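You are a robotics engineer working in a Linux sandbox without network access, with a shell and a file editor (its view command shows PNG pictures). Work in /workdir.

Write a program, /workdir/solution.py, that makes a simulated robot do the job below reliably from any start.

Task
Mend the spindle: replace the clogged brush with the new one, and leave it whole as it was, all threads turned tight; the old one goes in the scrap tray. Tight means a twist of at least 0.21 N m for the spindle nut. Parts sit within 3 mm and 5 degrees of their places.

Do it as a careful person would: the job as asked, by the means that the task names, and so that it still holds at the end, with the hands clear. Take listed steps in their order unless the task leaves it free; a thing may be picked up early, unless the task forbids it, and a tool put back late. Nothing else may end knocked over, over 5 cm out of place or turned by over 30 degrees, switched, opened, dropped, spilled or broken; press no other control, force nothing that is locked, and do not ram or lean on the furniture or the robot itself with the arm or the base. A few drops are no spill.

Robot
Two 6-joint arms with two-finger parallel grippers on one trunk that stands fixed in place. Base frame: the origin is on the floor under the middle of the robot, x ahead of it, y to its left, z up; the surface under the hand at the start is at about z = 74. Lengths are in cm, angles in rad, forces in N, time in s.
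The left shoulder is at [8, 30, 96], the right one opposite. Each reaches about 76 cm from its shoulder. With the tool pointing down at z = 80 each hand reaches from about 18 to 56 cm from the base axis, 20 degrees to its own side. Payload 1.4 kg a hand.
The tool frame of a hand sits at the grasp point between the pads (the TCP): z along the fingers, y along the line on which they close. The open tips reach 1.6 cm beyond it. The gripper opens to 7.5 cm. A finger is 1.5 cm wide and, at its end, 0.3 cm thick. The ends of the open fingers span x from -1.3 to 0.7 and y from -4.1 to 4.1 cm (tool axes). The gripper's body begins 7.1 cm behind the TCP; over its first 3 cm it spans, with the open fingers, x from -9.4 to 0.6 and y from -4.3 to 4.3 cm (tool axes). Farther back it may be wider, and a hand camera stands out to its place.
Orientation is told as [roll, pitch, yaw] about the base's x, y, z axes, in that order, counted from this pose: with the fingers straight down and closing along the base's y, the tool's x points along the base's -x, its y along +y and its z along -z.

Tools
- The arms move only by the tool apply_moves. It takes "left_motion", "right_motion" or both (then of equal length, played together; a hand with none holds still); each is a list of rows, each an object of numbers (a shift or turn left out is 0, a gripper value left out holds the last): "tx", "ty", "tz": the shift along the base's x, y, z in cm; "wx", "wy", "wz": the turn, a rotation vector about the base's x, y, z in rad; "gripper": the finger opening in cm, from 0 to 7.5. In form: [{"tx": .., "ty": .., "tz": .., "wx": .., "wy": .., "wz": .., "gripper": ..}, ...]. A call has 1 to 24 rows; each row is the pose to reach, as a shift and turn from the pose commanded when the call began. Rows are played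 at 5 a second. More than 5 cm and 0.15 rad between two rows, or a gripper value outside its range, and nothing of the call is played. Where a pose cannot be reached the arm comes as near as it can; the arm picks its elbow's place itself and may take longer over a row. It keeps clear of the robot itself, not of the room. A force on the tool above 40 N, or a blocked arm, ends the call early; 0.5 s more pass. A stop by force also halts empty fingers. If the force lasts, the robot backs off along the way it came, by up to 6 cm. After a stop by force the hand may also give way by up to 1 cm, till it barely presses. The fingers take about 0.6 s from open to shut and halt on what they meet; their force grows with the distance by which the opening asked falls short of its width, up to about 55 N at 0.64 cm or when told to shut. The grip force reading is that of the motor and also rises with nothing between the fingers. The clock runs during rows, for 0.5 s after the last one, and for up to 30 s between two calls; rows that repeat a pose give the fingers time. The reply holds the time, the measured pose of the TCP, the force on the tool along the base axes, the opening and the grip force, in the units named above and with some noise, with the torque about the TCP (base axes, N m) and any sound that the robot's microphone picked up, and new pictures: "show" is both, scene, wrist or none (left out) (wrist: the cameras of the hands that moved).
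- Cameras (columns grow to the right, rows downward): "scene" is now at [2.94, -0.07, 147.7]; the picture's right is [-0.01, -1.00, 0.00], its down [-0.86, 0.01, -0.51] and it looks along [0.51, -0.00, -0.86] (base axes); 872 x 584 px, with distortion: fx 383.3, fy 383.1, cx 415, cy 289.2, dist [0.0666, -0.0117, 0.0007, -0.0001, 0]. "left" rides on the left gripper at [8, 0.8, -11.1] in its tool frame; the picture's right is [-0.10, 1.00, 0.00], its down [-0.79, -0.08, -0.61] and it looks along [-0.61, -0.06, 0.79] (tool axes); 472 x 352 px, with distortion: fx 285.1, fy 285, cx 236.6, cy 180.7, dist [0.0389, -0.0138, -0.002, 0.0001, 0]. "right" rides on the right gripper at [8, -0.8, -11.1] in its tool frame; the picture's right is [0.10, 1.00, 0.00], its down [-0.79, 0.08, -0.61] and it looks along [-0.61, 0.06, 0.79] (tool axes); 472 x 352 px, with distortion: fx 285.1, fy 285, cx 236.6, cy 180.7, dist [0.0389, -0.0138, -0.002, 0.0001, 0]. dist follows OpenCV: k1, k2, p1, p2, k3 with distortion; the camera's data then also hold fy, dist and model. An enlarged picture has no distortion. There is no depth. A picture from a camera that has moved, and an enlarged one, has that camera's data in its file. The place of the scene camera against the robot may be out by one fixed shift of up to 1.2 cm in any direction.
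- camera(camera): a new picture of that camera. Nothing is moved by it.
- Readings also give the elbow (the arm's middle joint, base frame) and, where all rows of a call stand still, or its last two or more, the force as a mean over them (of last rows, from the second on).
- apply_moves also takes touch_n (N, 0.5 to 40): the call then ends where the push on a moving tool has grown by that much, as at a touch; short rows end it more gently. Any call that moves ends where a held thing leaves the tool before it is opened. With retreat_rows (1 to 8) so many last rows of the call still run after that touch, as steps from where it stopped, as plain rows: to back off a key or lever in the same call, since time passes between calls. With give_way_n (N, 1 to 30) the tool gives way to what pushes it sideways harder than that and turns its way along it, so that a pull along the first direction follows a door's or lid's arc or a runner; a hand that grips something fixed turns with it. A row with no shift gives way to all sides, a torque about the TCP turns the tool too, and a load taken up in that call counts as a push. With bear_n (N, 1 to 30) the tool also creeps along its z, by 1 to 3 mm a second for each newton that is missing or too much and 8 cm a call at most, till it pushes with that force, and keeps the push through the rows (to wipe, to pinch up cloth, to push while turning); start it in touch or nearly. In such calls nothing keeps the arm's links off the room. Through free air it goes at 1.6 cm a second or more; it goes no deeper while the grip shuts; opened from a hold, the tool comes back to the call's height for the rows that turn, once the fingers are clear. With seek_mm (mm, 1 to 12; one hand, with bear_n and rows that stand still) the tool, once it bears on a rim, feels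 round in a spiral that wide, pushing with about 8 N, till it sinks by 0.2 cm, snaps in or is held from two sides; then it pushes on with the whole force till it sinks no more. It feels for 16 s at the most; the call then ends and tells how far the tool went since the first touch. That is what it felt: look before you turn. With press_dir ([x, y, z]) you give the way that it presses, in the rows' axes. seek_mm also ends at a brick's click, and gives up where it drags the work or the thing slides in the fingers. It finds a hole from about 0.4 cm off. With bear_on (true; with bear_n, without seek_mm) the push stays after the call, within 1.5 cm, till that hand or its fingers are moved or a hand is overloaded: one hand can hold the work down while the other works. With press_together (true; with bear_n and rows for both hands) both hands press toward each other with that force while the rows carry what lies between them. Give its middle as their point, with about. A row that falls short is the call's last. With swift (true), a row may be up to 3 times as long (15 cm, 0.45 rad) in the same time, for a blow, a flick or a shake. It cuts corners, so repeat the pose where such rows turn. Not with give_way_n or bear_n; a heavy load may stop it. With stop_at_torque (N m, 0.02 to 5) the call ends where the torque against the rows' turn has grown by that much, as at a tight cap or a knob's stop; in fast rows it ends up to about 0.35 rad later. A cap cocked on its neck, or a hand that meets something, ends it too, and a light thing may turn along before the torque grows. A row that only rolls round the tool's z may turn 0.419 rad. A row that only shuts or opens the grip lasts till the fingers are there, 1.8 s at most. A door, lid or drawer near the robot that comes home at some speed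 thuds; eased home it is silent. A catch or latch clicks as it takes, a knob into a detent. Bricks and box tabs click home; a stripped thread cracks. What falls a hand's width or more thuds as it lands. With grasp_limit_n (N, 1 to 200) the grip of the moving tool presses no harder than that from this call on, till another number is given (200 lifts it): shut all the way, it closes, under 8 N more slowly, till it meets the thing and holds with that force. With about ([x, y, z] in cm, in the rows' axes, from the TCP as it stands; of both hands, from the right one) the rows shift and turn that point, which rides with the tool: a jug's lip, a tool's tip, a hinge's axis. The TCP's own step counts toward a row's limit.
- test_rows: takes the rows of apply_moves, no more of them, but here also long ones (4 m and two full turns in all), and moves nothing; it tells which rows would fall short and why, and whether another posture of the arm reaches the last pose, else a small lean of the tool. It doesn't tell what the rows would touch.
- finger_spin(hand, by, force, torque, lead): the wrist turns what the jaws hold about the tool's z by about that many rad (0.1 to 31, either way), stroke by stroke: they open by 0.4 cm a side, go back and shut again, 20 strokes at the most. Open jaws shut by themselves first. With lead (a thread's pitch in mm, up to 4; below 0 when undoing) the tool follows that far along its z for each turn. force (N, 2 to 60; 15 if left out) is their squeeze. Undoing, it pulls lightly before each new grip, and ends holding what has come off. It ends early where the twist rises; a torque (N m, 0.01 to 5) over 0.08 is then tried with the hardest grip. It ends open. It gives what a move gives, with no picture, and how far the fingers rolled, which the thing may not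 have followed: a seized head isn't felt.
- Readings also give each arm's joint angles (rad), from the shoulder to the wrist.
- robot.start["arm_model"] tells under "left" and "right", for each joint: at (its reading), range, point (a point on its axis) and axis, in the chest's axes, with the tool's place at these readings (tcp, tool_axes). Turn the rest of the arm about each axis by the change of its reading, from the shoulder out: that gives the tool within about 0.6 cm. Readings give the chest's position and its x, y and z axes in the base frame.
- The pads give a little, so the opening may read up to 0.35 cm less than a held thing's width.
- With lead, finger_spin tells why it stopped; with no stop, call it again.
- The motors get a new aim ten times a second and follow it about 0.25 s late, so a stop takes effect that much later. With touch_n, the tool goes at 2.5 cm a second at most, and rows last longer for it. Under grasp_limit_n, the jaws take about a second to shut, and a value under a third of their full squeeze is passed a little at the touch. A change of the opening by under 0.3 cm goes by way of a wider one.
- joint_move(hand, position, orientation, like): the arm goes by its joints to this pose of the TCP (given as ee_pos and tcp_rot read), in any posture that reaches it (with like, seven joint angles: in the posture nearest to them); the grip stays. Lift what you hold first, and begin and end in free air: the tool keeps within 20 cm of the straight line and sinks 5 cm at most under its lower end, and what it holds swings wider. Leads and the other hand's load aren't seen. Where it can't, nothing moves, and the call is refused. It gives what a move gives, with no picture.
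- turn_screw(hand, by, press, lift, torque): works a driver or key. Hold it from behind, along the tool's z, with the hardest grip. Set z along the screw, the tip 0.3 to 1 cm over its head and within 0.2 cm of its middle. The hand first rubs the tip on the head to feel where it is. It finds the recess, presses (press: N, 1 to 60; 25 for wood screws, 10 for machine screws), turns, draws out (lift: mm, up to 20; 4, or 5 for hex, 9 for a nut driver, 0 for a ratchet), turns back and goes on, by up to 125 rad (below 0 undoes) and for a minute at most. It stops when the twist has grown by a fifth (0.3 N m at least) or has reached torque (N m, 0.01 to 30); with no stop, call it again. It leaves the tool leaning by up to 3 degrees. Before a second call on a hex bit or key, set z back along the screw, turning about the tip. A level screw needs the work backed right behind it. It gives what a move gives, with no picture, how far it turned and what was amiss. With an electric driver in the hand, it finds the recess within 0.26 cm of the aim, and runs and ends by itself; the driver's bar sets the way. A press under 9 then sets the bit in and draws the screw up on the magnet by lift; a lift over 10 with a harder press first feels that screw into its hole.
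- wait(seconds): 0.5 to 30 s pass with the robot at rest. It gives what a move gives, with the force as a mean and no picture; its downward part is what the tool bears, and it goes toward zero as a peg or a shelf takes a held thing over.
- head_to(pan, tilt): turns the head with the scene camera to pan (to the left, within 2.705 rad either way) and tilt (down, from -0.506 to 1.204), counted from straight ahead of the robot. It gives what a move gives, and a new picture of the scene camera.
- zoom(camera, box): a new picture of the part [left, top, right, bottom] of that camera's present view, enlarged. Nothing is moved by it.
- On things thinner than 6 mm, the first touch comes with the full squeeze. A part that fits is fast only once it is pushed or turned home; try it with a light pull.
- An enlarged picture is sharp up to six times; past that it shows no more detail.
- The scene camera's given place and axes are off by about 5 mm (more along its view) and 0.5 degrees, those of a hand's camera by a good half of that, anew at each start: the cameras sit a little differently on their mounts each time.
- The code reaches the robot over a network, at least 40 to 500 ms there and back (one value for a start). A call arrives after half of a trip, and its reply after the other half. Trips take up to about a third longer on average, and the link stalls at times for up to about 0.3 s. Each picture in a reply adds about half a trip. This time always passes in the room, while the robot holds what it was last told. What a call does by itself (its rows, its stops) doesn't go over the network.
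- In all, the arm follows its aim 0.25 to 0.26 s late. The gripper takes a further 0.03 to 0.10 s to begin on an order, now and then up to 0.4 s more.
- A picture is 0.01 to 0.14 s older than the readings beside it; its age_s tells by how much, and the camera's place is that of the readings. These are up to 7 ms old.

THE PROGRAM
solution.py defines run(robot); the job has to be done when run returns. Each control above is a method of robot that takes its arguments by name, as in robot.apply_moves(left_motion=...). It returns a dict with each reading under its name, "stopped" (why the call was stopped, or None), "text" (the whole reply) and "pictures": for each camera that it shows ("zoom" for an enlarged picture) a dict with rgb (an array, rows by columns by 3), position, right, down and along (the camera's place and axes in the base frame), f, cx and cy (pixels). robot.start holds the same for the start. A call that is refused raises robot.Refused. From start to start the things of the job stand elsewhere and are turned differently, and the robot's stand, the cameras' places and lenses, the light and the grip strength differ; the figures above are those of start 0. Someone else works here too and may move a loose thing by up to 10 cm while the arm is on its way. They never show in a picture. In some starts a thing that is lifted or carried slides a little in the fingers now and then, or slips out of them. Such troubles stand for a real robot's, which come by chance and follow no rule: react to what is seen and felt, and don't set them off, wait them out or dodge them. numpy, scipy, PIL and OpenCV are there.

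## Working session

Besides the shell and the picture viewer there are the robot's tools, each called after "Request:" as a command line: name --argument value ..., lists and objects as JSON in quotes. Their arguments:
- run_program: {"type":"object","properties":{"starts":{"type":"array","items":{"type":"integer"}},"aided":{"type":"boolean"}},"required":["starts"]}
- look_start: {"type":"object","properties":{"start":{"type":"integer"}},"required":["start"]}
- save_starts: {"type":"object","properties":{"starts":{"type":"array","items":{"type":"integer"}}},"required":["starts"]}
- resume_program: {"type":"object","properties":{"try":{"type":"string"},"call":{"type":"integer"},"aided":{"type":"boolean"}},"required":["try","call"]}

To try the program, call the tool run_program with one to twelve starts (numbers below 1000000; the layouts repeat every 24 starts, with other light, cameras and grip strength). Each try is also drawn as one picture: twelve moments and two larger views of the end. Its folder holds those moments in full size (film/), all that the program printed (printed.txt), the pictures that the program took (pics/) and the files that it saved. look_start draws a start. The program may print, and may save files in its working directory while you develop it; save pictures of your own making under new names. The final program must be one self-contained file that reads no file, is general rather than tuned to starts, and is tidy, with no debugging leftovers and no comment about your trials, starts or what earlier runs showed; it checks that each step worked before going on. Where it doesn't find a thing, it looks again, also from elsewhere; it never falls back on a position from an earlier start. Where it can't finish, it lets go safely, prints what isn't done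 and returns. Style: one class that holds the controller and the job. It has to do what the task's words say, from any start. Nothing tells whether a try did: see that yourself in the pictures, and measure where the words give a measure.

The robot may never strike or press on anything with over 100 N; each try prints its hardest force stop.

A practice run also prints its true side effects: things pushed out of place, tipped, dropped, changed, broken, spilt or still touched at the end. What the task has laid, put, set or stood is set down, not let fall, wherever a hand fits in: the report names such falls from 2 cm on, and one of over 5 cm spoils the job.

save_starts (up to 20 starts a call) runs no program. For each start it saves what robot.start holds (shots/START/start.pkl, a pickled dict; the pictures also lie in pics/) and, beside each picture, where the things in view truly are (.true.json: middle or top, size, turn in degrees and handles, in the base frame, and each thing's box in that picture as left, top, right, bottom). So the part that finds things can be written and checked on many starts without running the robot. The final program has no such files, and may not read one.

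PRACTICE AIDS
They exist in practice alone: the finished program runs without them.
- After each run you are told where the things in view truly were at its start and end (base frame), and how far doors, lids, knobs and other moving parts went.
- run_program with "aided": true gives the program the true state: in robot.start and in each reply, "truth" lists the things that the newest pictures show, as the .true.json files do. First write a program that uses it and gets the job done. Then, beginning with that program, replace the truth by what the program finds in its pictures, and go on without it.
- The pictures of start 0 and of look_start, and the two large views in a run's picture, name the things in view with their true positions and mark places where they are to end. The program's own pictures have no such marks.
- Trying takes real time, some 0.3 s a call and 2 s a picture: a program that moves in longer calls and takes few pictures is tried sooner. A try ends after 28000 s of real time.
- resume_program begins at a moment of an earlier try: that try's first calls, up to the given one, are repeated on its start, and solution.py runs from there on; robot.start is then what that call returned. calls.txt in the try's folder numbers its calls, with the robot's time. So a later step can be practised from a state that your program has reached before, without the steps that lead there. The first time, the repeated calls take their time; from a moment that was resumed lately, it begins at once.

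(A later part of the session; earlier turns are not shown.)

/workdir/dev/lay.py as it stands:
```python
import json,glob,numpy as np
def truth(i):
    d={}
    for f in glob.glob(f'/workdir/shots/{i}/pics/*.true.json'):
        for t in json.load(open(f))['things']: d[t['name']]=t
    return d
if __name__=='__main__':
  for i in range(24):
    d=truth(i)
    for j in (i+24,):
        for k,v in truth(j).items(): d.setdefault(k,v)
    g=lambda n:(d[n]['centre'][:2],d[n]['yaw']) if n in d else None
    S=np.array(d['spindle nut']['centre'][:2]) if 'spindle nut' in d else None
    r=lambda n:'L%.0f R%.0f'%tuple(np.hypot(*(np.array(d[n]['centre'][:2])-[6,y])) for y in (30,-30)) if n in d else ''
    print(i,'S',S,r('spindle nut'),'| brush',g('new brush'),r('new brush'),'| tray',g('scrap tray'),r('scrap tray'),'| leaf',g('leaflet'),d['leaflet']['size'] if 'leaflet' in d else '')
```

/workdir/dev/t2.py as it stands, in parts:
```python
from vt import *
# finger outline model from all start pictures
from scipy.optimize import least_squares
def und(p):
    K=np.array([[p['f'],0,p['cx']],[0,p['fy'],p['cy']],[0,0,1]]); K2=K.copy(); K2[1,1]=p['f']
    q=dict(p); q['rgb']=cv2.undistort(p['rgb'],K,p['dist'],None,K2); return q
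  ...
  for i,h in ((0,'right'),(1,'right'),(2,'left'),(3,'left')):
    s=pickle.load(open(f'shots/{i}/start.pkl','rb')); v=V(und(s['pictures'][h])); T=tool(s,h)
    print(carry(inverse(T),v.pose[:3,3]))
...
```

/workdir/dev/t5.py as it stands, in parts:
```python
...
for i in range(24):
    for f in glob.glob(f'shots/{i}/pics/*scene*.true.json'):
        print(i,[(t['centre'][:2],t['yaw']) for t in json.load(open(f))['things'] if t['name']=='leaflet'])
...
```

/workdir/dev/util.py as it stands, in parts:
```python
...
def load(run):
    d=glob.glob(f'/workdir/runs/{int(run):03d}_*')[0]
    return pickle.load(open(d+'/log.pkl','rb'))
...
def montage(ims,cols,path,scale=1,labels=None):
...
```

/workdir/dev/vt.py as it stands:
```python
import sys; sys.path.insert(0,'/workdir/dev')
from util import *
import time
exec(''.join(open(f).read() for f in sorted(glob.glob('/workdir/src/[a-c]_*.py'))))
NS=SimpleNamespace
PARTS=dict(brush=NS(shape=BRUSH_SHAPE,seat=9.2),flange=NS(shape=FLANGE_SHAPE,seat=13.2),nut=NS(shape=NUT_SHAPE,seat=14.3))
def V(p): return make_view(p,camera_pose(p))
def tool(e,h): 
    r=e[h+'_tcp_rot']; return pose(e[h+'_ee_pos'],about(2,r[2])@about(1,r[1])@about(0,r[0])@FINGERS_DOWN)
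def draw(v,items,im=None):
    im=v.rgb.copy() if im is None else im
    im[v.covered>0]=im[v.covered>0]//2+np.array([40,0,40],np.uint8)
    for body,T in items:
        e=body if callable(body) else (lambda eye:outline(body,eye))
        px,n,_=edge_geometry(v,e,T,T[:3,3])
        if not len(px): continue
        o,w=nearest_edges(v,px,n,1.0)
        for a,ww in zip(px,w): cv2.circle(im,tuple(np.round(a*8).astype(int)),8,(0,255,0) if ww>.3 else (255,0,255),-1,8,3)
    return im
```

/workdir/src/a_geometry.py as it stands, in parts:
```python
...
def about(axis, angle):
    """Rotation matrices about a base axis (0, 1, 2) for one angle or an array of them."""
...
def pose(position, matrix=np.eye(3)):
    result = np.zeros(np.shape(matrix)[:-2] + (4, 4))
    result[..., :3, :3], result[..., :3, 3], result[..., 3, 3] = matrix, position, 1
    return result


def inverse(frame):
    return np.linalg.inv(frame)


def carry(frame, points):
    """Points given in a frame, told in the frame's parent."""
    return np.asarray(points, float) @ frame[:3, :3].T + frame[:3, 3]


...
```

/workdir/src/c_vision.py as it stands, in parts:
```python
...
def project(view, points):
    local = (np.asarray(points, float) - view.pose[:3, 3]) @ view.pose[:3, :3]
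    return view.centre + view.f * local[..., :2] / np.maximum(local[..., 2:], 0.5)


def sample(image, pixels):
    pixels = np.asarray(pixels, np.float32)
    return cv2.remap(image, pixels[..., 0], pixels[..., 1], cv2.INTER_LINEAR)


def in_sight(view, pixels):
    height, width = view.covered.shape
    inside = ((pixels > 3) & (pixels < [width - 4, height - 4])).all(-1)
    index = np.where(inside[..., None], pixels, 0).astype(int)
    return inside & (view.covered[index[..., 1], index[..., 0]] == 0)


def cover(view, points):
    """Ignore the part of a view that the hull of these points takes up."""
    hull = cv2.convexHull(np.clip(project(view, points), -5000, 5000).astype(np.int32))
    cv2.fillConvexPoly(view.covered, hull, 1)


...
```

View /workdir/view/a.png

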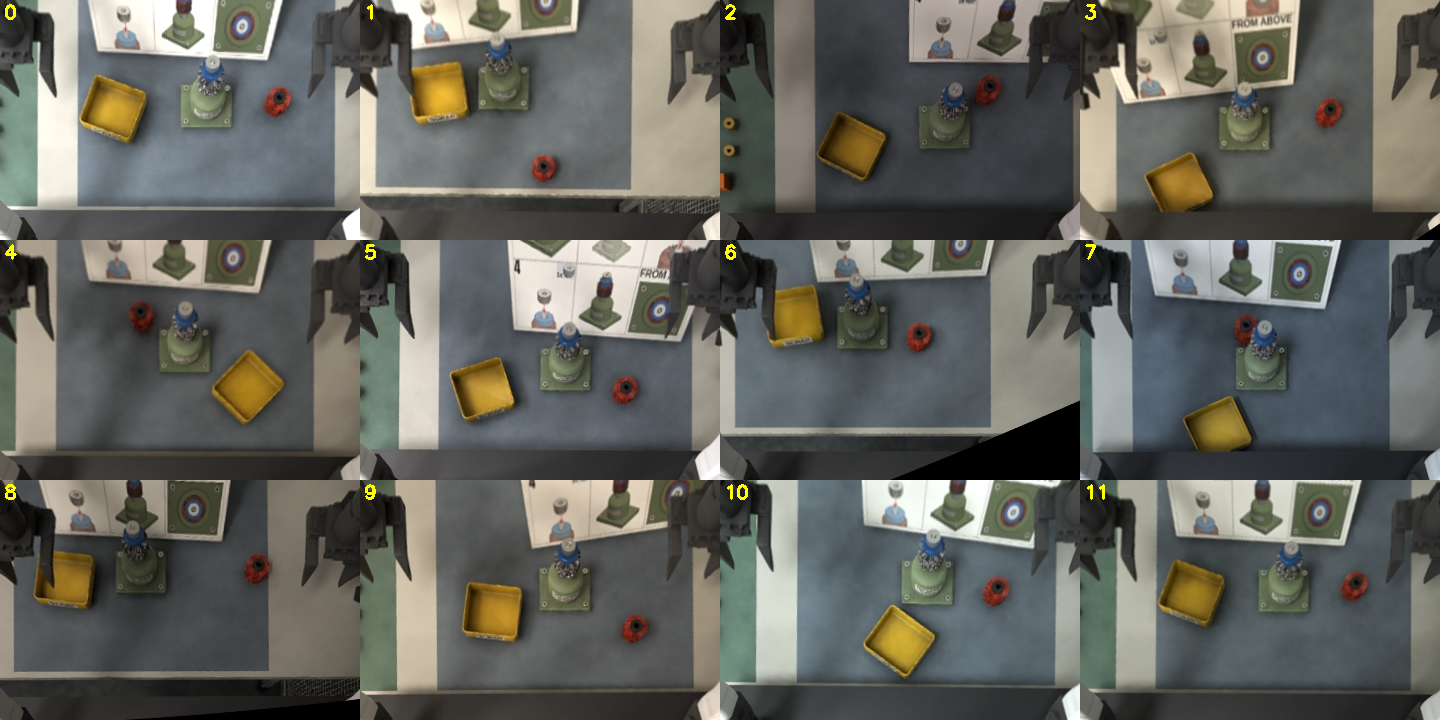

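```bash
cd /workdir && cat > src/e_survey.py <<'EOF'


# ---------------------------------------------------------------------------- the table from above

CELL = 0.25
MAP_Y, MAP_X = np.meshgrid(np.arange(-48, 48, CELL), np.arange(18, 72, CELL))


def table_map(view):
    """A view laid flat on the table, as masks of the colours that matter (judged against the mat)."""
    pixels = project(view, np.dstack([MAP_X, MAP_Y, 0 * MAP_X + TABLE]))
    seen = in_sight(view, pixels)
    tone = np.log(cv2.GaussianBlur(sample(view.rgb, pixels), (0, 0), 0.8) + 8.0)
    middle = seen & (abs(MAP_X - 36) < 14) & (abs(MAP_Y) < 26)
    mat = np.median(tone[middle], axis=0)
    tone -= np.median(tone[middle & (np.ptp(tone - mat, axis=2) < 0.12)], axis=0)
    red, blue, bright = tone[..., 0] - tone[..., 1], tone[..., 2] - tone[..., 1], tone[..., 1]
    masks = dict(
        mat=(abs(red) < 0.05) & (abs(blue) < 0.08) & (abs(bright) < 0.4),
        white=(abs(red - 0.08) < 0.1) & (abs(blue + 0.08) < 0.15) & (bright > 0.25),
        green=(red > -0.1) & (red < 0.045) & (blue < -0.15) & (blue > -0.6),
        yellow=(red > 0.12) & (red < 0.6) & (blue < -0.6),
        red=(red > 0.4) & (blue > -0.6),
        blue=(red < -0.2) & (blue > 0.18))
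    return SimpleNamespace(eye=view.pose[:3, 3], tone=tone, seen=seen,
                           **{name: mask & seen for name, mask in masks.items()})


def patches(mask, least):
    """The cells (x, y) of each patch of a mask that is at least so many square cm, largest first."""
    closed = cv2.morphologyEx(mask.astype(np.uint8), cv2.MORPH_CLOSE, np.ones((5, 5)))
    count, labels, stats, _ = cv2.connectedComponentsWithStats(cv2.morphologyEx(closed, cv2.MORPH_OPEN, np.ones((3, 3))))
    order = sorted(range(1, count), key=lambda k: -stats[k, 4])
    return [np.c_[MAP_X[labels == k], MAP_Y[labels == k]] for k in order if stats[k, 4] * CELL ** 2 >= least]


def footing(flat, spot, height):
    """Where a thing stands whose point at this height shows at that spot of the map."""
    eye = flat.eye
    return np.r_[eye[:2] + (spot - eye[:2]) * (1 - height / (eye[2] - TABLE)), TABLE]


def find_leaflet(flat):
    """The leaflet's lower edge as a frame (x pointing behind it) and the half width it may take up."""
    edge = np.roll(flat.mat, 3, 0) & ~np.roll(flat.white, 1, 0) & flat.white & (MAP_X > 36)
    cells = np.c_[MAP_X[edge], MAP_Y[edge]]
    best = np.zeros((0, 2)), 0.0
    for yaw in np.arange(-30, 30.1, 1) * DEG:
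        local = cells @ about(2, yaw)[:2, :2]
        for depth in np.unique(np.round(local[:, 0] * 2) / 2):
            near = local[abs(local[:, 0] - depth) < 0.4]
            if len(near) > len(best[0]):
                best = near, yaw
    line, yaw = best
    if len(line) * CELL < 12:
        return None
    low, high = np.percentile(line[:, 1], [3, 97])
    middle = about(2, yaw) @ [line[:, 0].mean(), (low + high) / 2, TABLE]
    return SimpleNamespace(pose=pose(middle, about(2, yaw)), half=max(21.0, 42.0 - (high - low) / 2))


def behind(leaflet, eye):
    """Mask of the map's cells that the leaflet, with its drawings of the parts, may cover."""
    if leaflet is None:
        return np.zeros(MAP_X.shape, bool)
    local = carry(inverse(leaflet.pose), np.dstack([MAP_X, MAP_Y, 0 * MAP_X + TABLE]))
    eye = carry(inverse(leaflet.pose), eye)
    crossing = local[..., 1] + (eye[1] - local[..., 1]) * local[..., 0] / np.maximum(local[..., 0] - eye[0], 1)
    return (local[..., 0] > -0.3) & (abs(crossing) < leaflet.half + 2)
EOF
cat > dev/t10.py <<'EOF'
from t2 import *
import lay
exec(open('src/e_survey.py').read())
ims=[]
for i in range(40):
    s=pickle.load(open(f'shots/{i}/start.pkl','rb')); v=V(und(s['pictures']['scene'])); d=lay.truth(i)
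    t=time.time(); F=table_map(v); L=find_leaflet(F); free=~behind(L,F.eye)
    lf=[t for f in glob.glob(f'shots/{i}/pics/*scene*.true.json') for t in json.load(open(f))['things'] if t['name']=='leaflet' and t['centre'][1]<40]
    o=f'{i} {time.time()-t:.2f}s'
    if L and lf: o+=' leaf %s %.0f %.0f'%(carry(inverse(L.pose),lf[0]['centre'])[:2].round(1),np.degrees(np.arctan2(L.pose[1,0],L.pose[0,0]))-lf[0]['yaw']-90,L.half)
    for n,m,a,h in (('spindle nut',F.green,40,2.0),('scrap tray',F.yellow,60,1.6),('new brush',F.red,6,2.0)):
        P=patches(m&free,a)
        if not P or n not in d: o+=f' | {n} NONE'; continue
        (c,wh,ang)=cv2.minAreaRect(P[0].astype(np.float32))
        o+=' | %d %.0f %s %s'%(len(P),len(P[0])*CELL**2,(footing(F,P[0].mean(0),h)[:2]-d[n]['centre'][:2]).round(1),(footing(F,np.array(c),h)[:2]-d[n]['centre'][:2]).round(1))
        if n=='scrap tray': o+=' yaw %.0f'%((ang-d[n]['yaw']+45)%90-45)
    print(o)
    im=np.zeros(F.mat.shape+(3,),np.uint8)
    for m,c in ((F.mat,(70,70,90)),(F.white,(255,255,255)),(F.green,(0,200,0)),(F.yellow,(255,220,0)),(F.red,(255,0,0)),(F.blue,(0,0,255))): im[m]=c
    im[~free]//=2
    ims.append(im[::-1,::-1])
montage(ims[:20],5,'view/a.png')
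EOF
python dev/t10.py
```

```text
0 0.02s leaf [8.3 0.5] 0 22 | 2 145 [-11.3  48.8] [-8.6 46.7] | 1 178 [ 1.3 -0.3] [ 1.1 -0.3] yaw -0 | 1 33 [ 0.7 -0.6] [ 0.8 -0.6]
1 0.02s leaf [9.4 0.2] 0 22 | 1 127 [-1.2 -0.3] [-0.7 -0.4] | 1 174 [ 0.2 -0.4] [ 0.1 -0.3] yaw 0 | 1 30 [-0.1 -0.4] [ 0.  -0.4]
2 0.02s leaf [9.  0.5] -1 22 | 1 129 [-0.9  0.1] [-0.2  0.1] | 1 170 [ 0.8 -0.1] [0.6 0. ] yaw -1 | 1 27 [0.1 0.2] [0.2 0.1]
3 0.02s leaf [ 8.4 -6. ] 0 28 | 2 317 [-0.2 48.8] [ 5.  49.4] | 1 178 [1.  0.2] [0.9 0.3] yaw 0 | 1 34 [0.7 0.1] [ 0.8 -0. ]
4 0.02s leaf [ 8.7 -0.3] -1 22 | 2 267 [-6.7 46.7] [-3.4 46.9] | 1 174 [1.3 0.1] [1.1 0. ] yaw 0 | 1 28 [0.5 0.2] [0.6 0.2]
5 0.02s leaf [ 9.9 -0.1] -1 22 | 1 123 [-1.6  0.8] [-0.9  0.7] | 1 175 [0.1 0.6] [-0.1  0.6] yaw -2 | 1 32 [-0.4  0.5] [-0.3  0.5]
6 0.02s leaf [ 8.2 -1.3] 0 21 | 1 127 [-0.2  0.7] [0.7 0.6] | 1 179 [1.6 1. ] [1.4 0.9] yaw 0 | 1 31 [1.2 0.5] [1.3 0.5]
7 0.02s leaf [ 9.  -0.4] 0 21 | 1 123 [-1.   0.1] [-0.3 -0.1] | 1 165 [ 0.8 -0.1] [ 0.4 -0. ] yaw -1 | 1 32 [ 0.2 -0.1] [ 0.3 -0.2]
8 0.02s leaf [9.6 1.1] 0 23 | 2 290 [-8.6 46.7] [-4.9 46.7] | 1 175 [ 0.2 -0. ] [0.2 0. ] yaw 0 | 1 31 [-0.3  0. ] [-0.2 -0. ]
9 0.02s leaf [9.5 1.7] 1 23 | 1 132 [-1.3 -0.2] [-0.7 -0. ] | 1 178 [-0.1  0.2] [-0.4  0.3] yaw 1 | 1 32 [-0.2 -0.2] [-0.2 -0.2]
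10 0.02s leaf [9.5 0.2] 0 22 | 1 126 [-1.5  0.1] [-0.9  0. ] | 1 183 [-0.2 -0.3] [-0.2 -0.3] yaw -1 | 1 32 [-0.4 -0.1] [-0.4 -0. ]
11 0.02s leaf [ 9.6 -0.8] 0 22 | 1 125 [-1.5  0.7] [-0.9  0.6] | 1 178 [0.2 0.8] [0.  0.7] yaw 0 | 1 32 [-0.3  0.6] [-0.2  0.5]
12 0.02s leaf [8.1 0.6] 0 21 | 1 130 [-0.1 -0.5] [ 0.6 -0.6] | 1 180 [ 1.2 -0.6] [ 1.1 -0.6] yaw -1 | 1 34 [ 1.  -0.9] [ 1.2 -0.9]
13 0.02s leaf [9.4 0.4] 0 22 | 2 221 [-5.3 47.1] [-2.4 46.4] | 1 169 [ 0.6 -0.4] [ 0.5 -0.4] yaw -1 | 1 30 [ 0.  -0.1] [ 0.1 -0.2]
14 0.02s leaf [ 8.2 -1. ] 0 22 | 1 127 [-0.3  1. ] [0.1 1. ] | 1 173 [1.3 1.1] [1.2 1.2] yaw 1 | 1 30 [0.8 1. ] [0.9 1. ]
15 0.02s leaf [8.7 7.1] 0 28 | 1 134 [-1.1 -0.9] [-0.5 -0.9] | 1 181 [ 0.2 -0.9] [ 0.1 -0.9] yaw 0 | 1 30 [-0.  -1.4] [ 0.  -1.5]
16 0.02s leaf [10.5 -0.5] -1 22 | 1 126 [-2.3  0.8] [-1.7  0.7] | 1 176 [-0.6  0.5] [-0.7  0.7] yaw -1 | 1 33 [-0.9  0.7] [-0.9  0.6]
17 0.02s leaf [8.7 3.2] 0 25 | 1 124 [-0.8  0.6] [-0.1  0.5] | 1 152 [ 0.8 -0.4] [0.6 0.3] yaw -0 | 1 37 [0.6 0.3] [0.6 0.2]
18 0.02s leaf [ 9.  -1.2] 0 22 | 1 121 [-1.2  1. ] [-0.5  1. ] | 1 160 [0.9 0.6] [0.3 0.7] yaw -1 | 1 27 [0.5 1.4] [0.7 1.5]
19 0.02s leaf [10.2 -0.9] 1 22 | 1 130 [-1.8  0.5] [-1.1  0.6] | 1 157 [-0.7  0.2] [-0.4  0.8] yaw -0 | 1 32 [-0.8  1.1] [-0.6  1. ]
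20 0.02s leaf [8.3 0.8] 0 22 | 1 131 [-0.3 -0.2] [ 0.3 -0.1] | 1 170 [0.9 0.1] [1.2 0.5] yaw -0 | 1 32 [ 0.5 -0.2] [ 0.6 -0.2]
21 0.02s leaf [ 9.  -0.3] -1 22 | 1 131 [-1.   0.5] [-0.4  0.4] | 1 180 [0.9 0.7] [0.7 0.5] yaw -0 | 1 30 [0.  0.3] [0.1 0.3]
22 0.02s leaf [ 9. -4.] 1 26 | 2 187 [-12.   47.6] [-10.7  46.7] | 1 177 [ 0.4 -0. ] [ 0.2 -0. ] yaw 1 | 1 30 [ 0.1 -0.2] [ 0.4 -0.2]
23 0.02s leaf [7.4 0.9] -1 22 | 2 130 [ 0.5 -0.5] [ 1.2 -0.5] | 1 179 [ 1.9 -0.6] [ 1.8 -0.5] yaw -2 | 1 33 [ 1.3 -0.8] [ 1.4 -0.9]
24 0.02s leaf [ 9.7 -0.1] 0 22 | 2 127 [-1.5  0.5] [-0.7  0.3] | 1 174 [0.3 0.1] [0.2 0.1] yaw -1 | 1 33 [-0.4  0.2] [-0.3  0.2]
25 0.02s leaf [ 8.2 -1.9] 0 22 | 1 128 [-0.2  1. ] [0.4 1. ] | 1 180 [1.  1.1] [1.  1.1] yaw 0 | 1 31 [0.9 0.6] [1.  0.5]
26 0.02s leaf [9.1 0.7] 0 22 | 1 124 [-0.9 -0.6] [ 0.  -0.6] | 1 171 [ 0.8 -0.7] [ 0.6 -0.7] yaw -0 | 1 28 [ 0.4 -0.5] [ 0.5 -0.6]
27 0.02s leaf [ 8.5 -5.6] 0 28 | 2 422 [ 0.5 48.4] [ 5.4 49.1] | 1 178 [ 1.1 -0.3] [ 1.  -0.2] yaw 0 | 1 33 [ 0.5 -0.4] [ 0.7 -0.5]
28 0.02s leaf [9.  0.1] 0 21 | 2 239 [-12.   46.9] [-9.8 46.8] | 1 175 [ 0.6 -0.2] [ 0.5 -0.3] yaw 0 | 1 29 [ 0.2 -0.5] [ 0.3 -0.5]
29 0.02s leaf [9.1 0.3] 0 21 | 1 129 [-1.3 -0.2] [-0.6 -0.4] | 1 178 [ 0.4 -0.5] [ 0.2 -0.5] yaw -0 | 1 32 [-0.  -0.6] [ 0.1 -0.6]
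30 0.02s leaf [ 9.8 -0. ] 0 22 | 1 121 [-1.7  0.2] [-1.   0.2] | 1 173 [0.2 0.1] [-0. -0.] yaw -0 | 1 32 [-0.4 -0.1] [-0.3 -0.3]
31 0.02s leaf [ 8.  -1.3] 0 21 | 1 126 [-0.3  0.9] [0.4 0.8] | 1 169 [1.4 1. ] [0.9 1.1] yaw -1 | 1 33 [0.9 0.5] [1.1 0.4]
32 0.02s leaf [10.5  0.6] 0 23 | 3 159 [-15.4  47.3] [-14.   46.4] | 1 171 [-0.4 -0.7] [-0.4 -0.6] yaw 0 | 1 33 [-0.9 -0.3] [-0.8 -0.3]
33 0.02s leaf [10.2  1.9] 0 24 | 1 128 [-1.9  0.1] [-1.2  0.2] | 1 174 [-0.3  0.3] [-0.4  0.3] yaw -1 | 1 35 [-0.6  0.3] [-0.6  0.1]
34 0.02s leaf [ 8.8 -0.9] 0 22 | 1 124 [-0.8  0.8] [-0.2  0.9] | 1 186 [0.5 0.4] [0.5 0.4] yaw -1 | 1 33 [0.4 0.8] [0.6 0.9]
35 0.02s leaf [9.4 1.2] 0 22 | 1 119 [-1.3 -1.1] [-0.6 -1. ] | 1 175 [ 0.4 -1. ] [ 0.2 -1. ] yaw -1 | 1 31 [-0.2 -0.9] [-0.1 -0.9]
36 0.02s leaf [ 9.3 -0.3] 0 21 | 1 125 [-1.3  0.3] [-0.7  0.1] | 1 177 [0.2 0.2] [0.1 0.2] yaw -0 | 1 33 [-0.2  0.1] [-0.2 -0. ]
37 0.02s leaf [10.   1.7] 0 23 | 1 124 [-2.   0.3] [-1.4  0.2] | 1 177 [-0.3  0.4] [-0.4  0.3] yaw -0 | 1 30 [-0.9 -0.1] [-0.7 -0.2]
38 0.02s leaf [ 8.7 -0.8] -1 21 | 1 126 [-0.9  0.6] [-0.3  0.7] | 1 179 [0.7 1.1] [0.6 1.1] yaw -0 | 1 30 [-0.   0.6] [0.1 0.6]
39 0.02s leaf [8.7 3. ] 0 25 | 1 131 [-0.8 -0.2] [-0.1 -0.3] | 1 176 [ 0.8 -0.4] [ 0.6 -0.4] yaw 0 | 1 30 [ 0.4 -0.5] [ 0.5 -0.4]
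```

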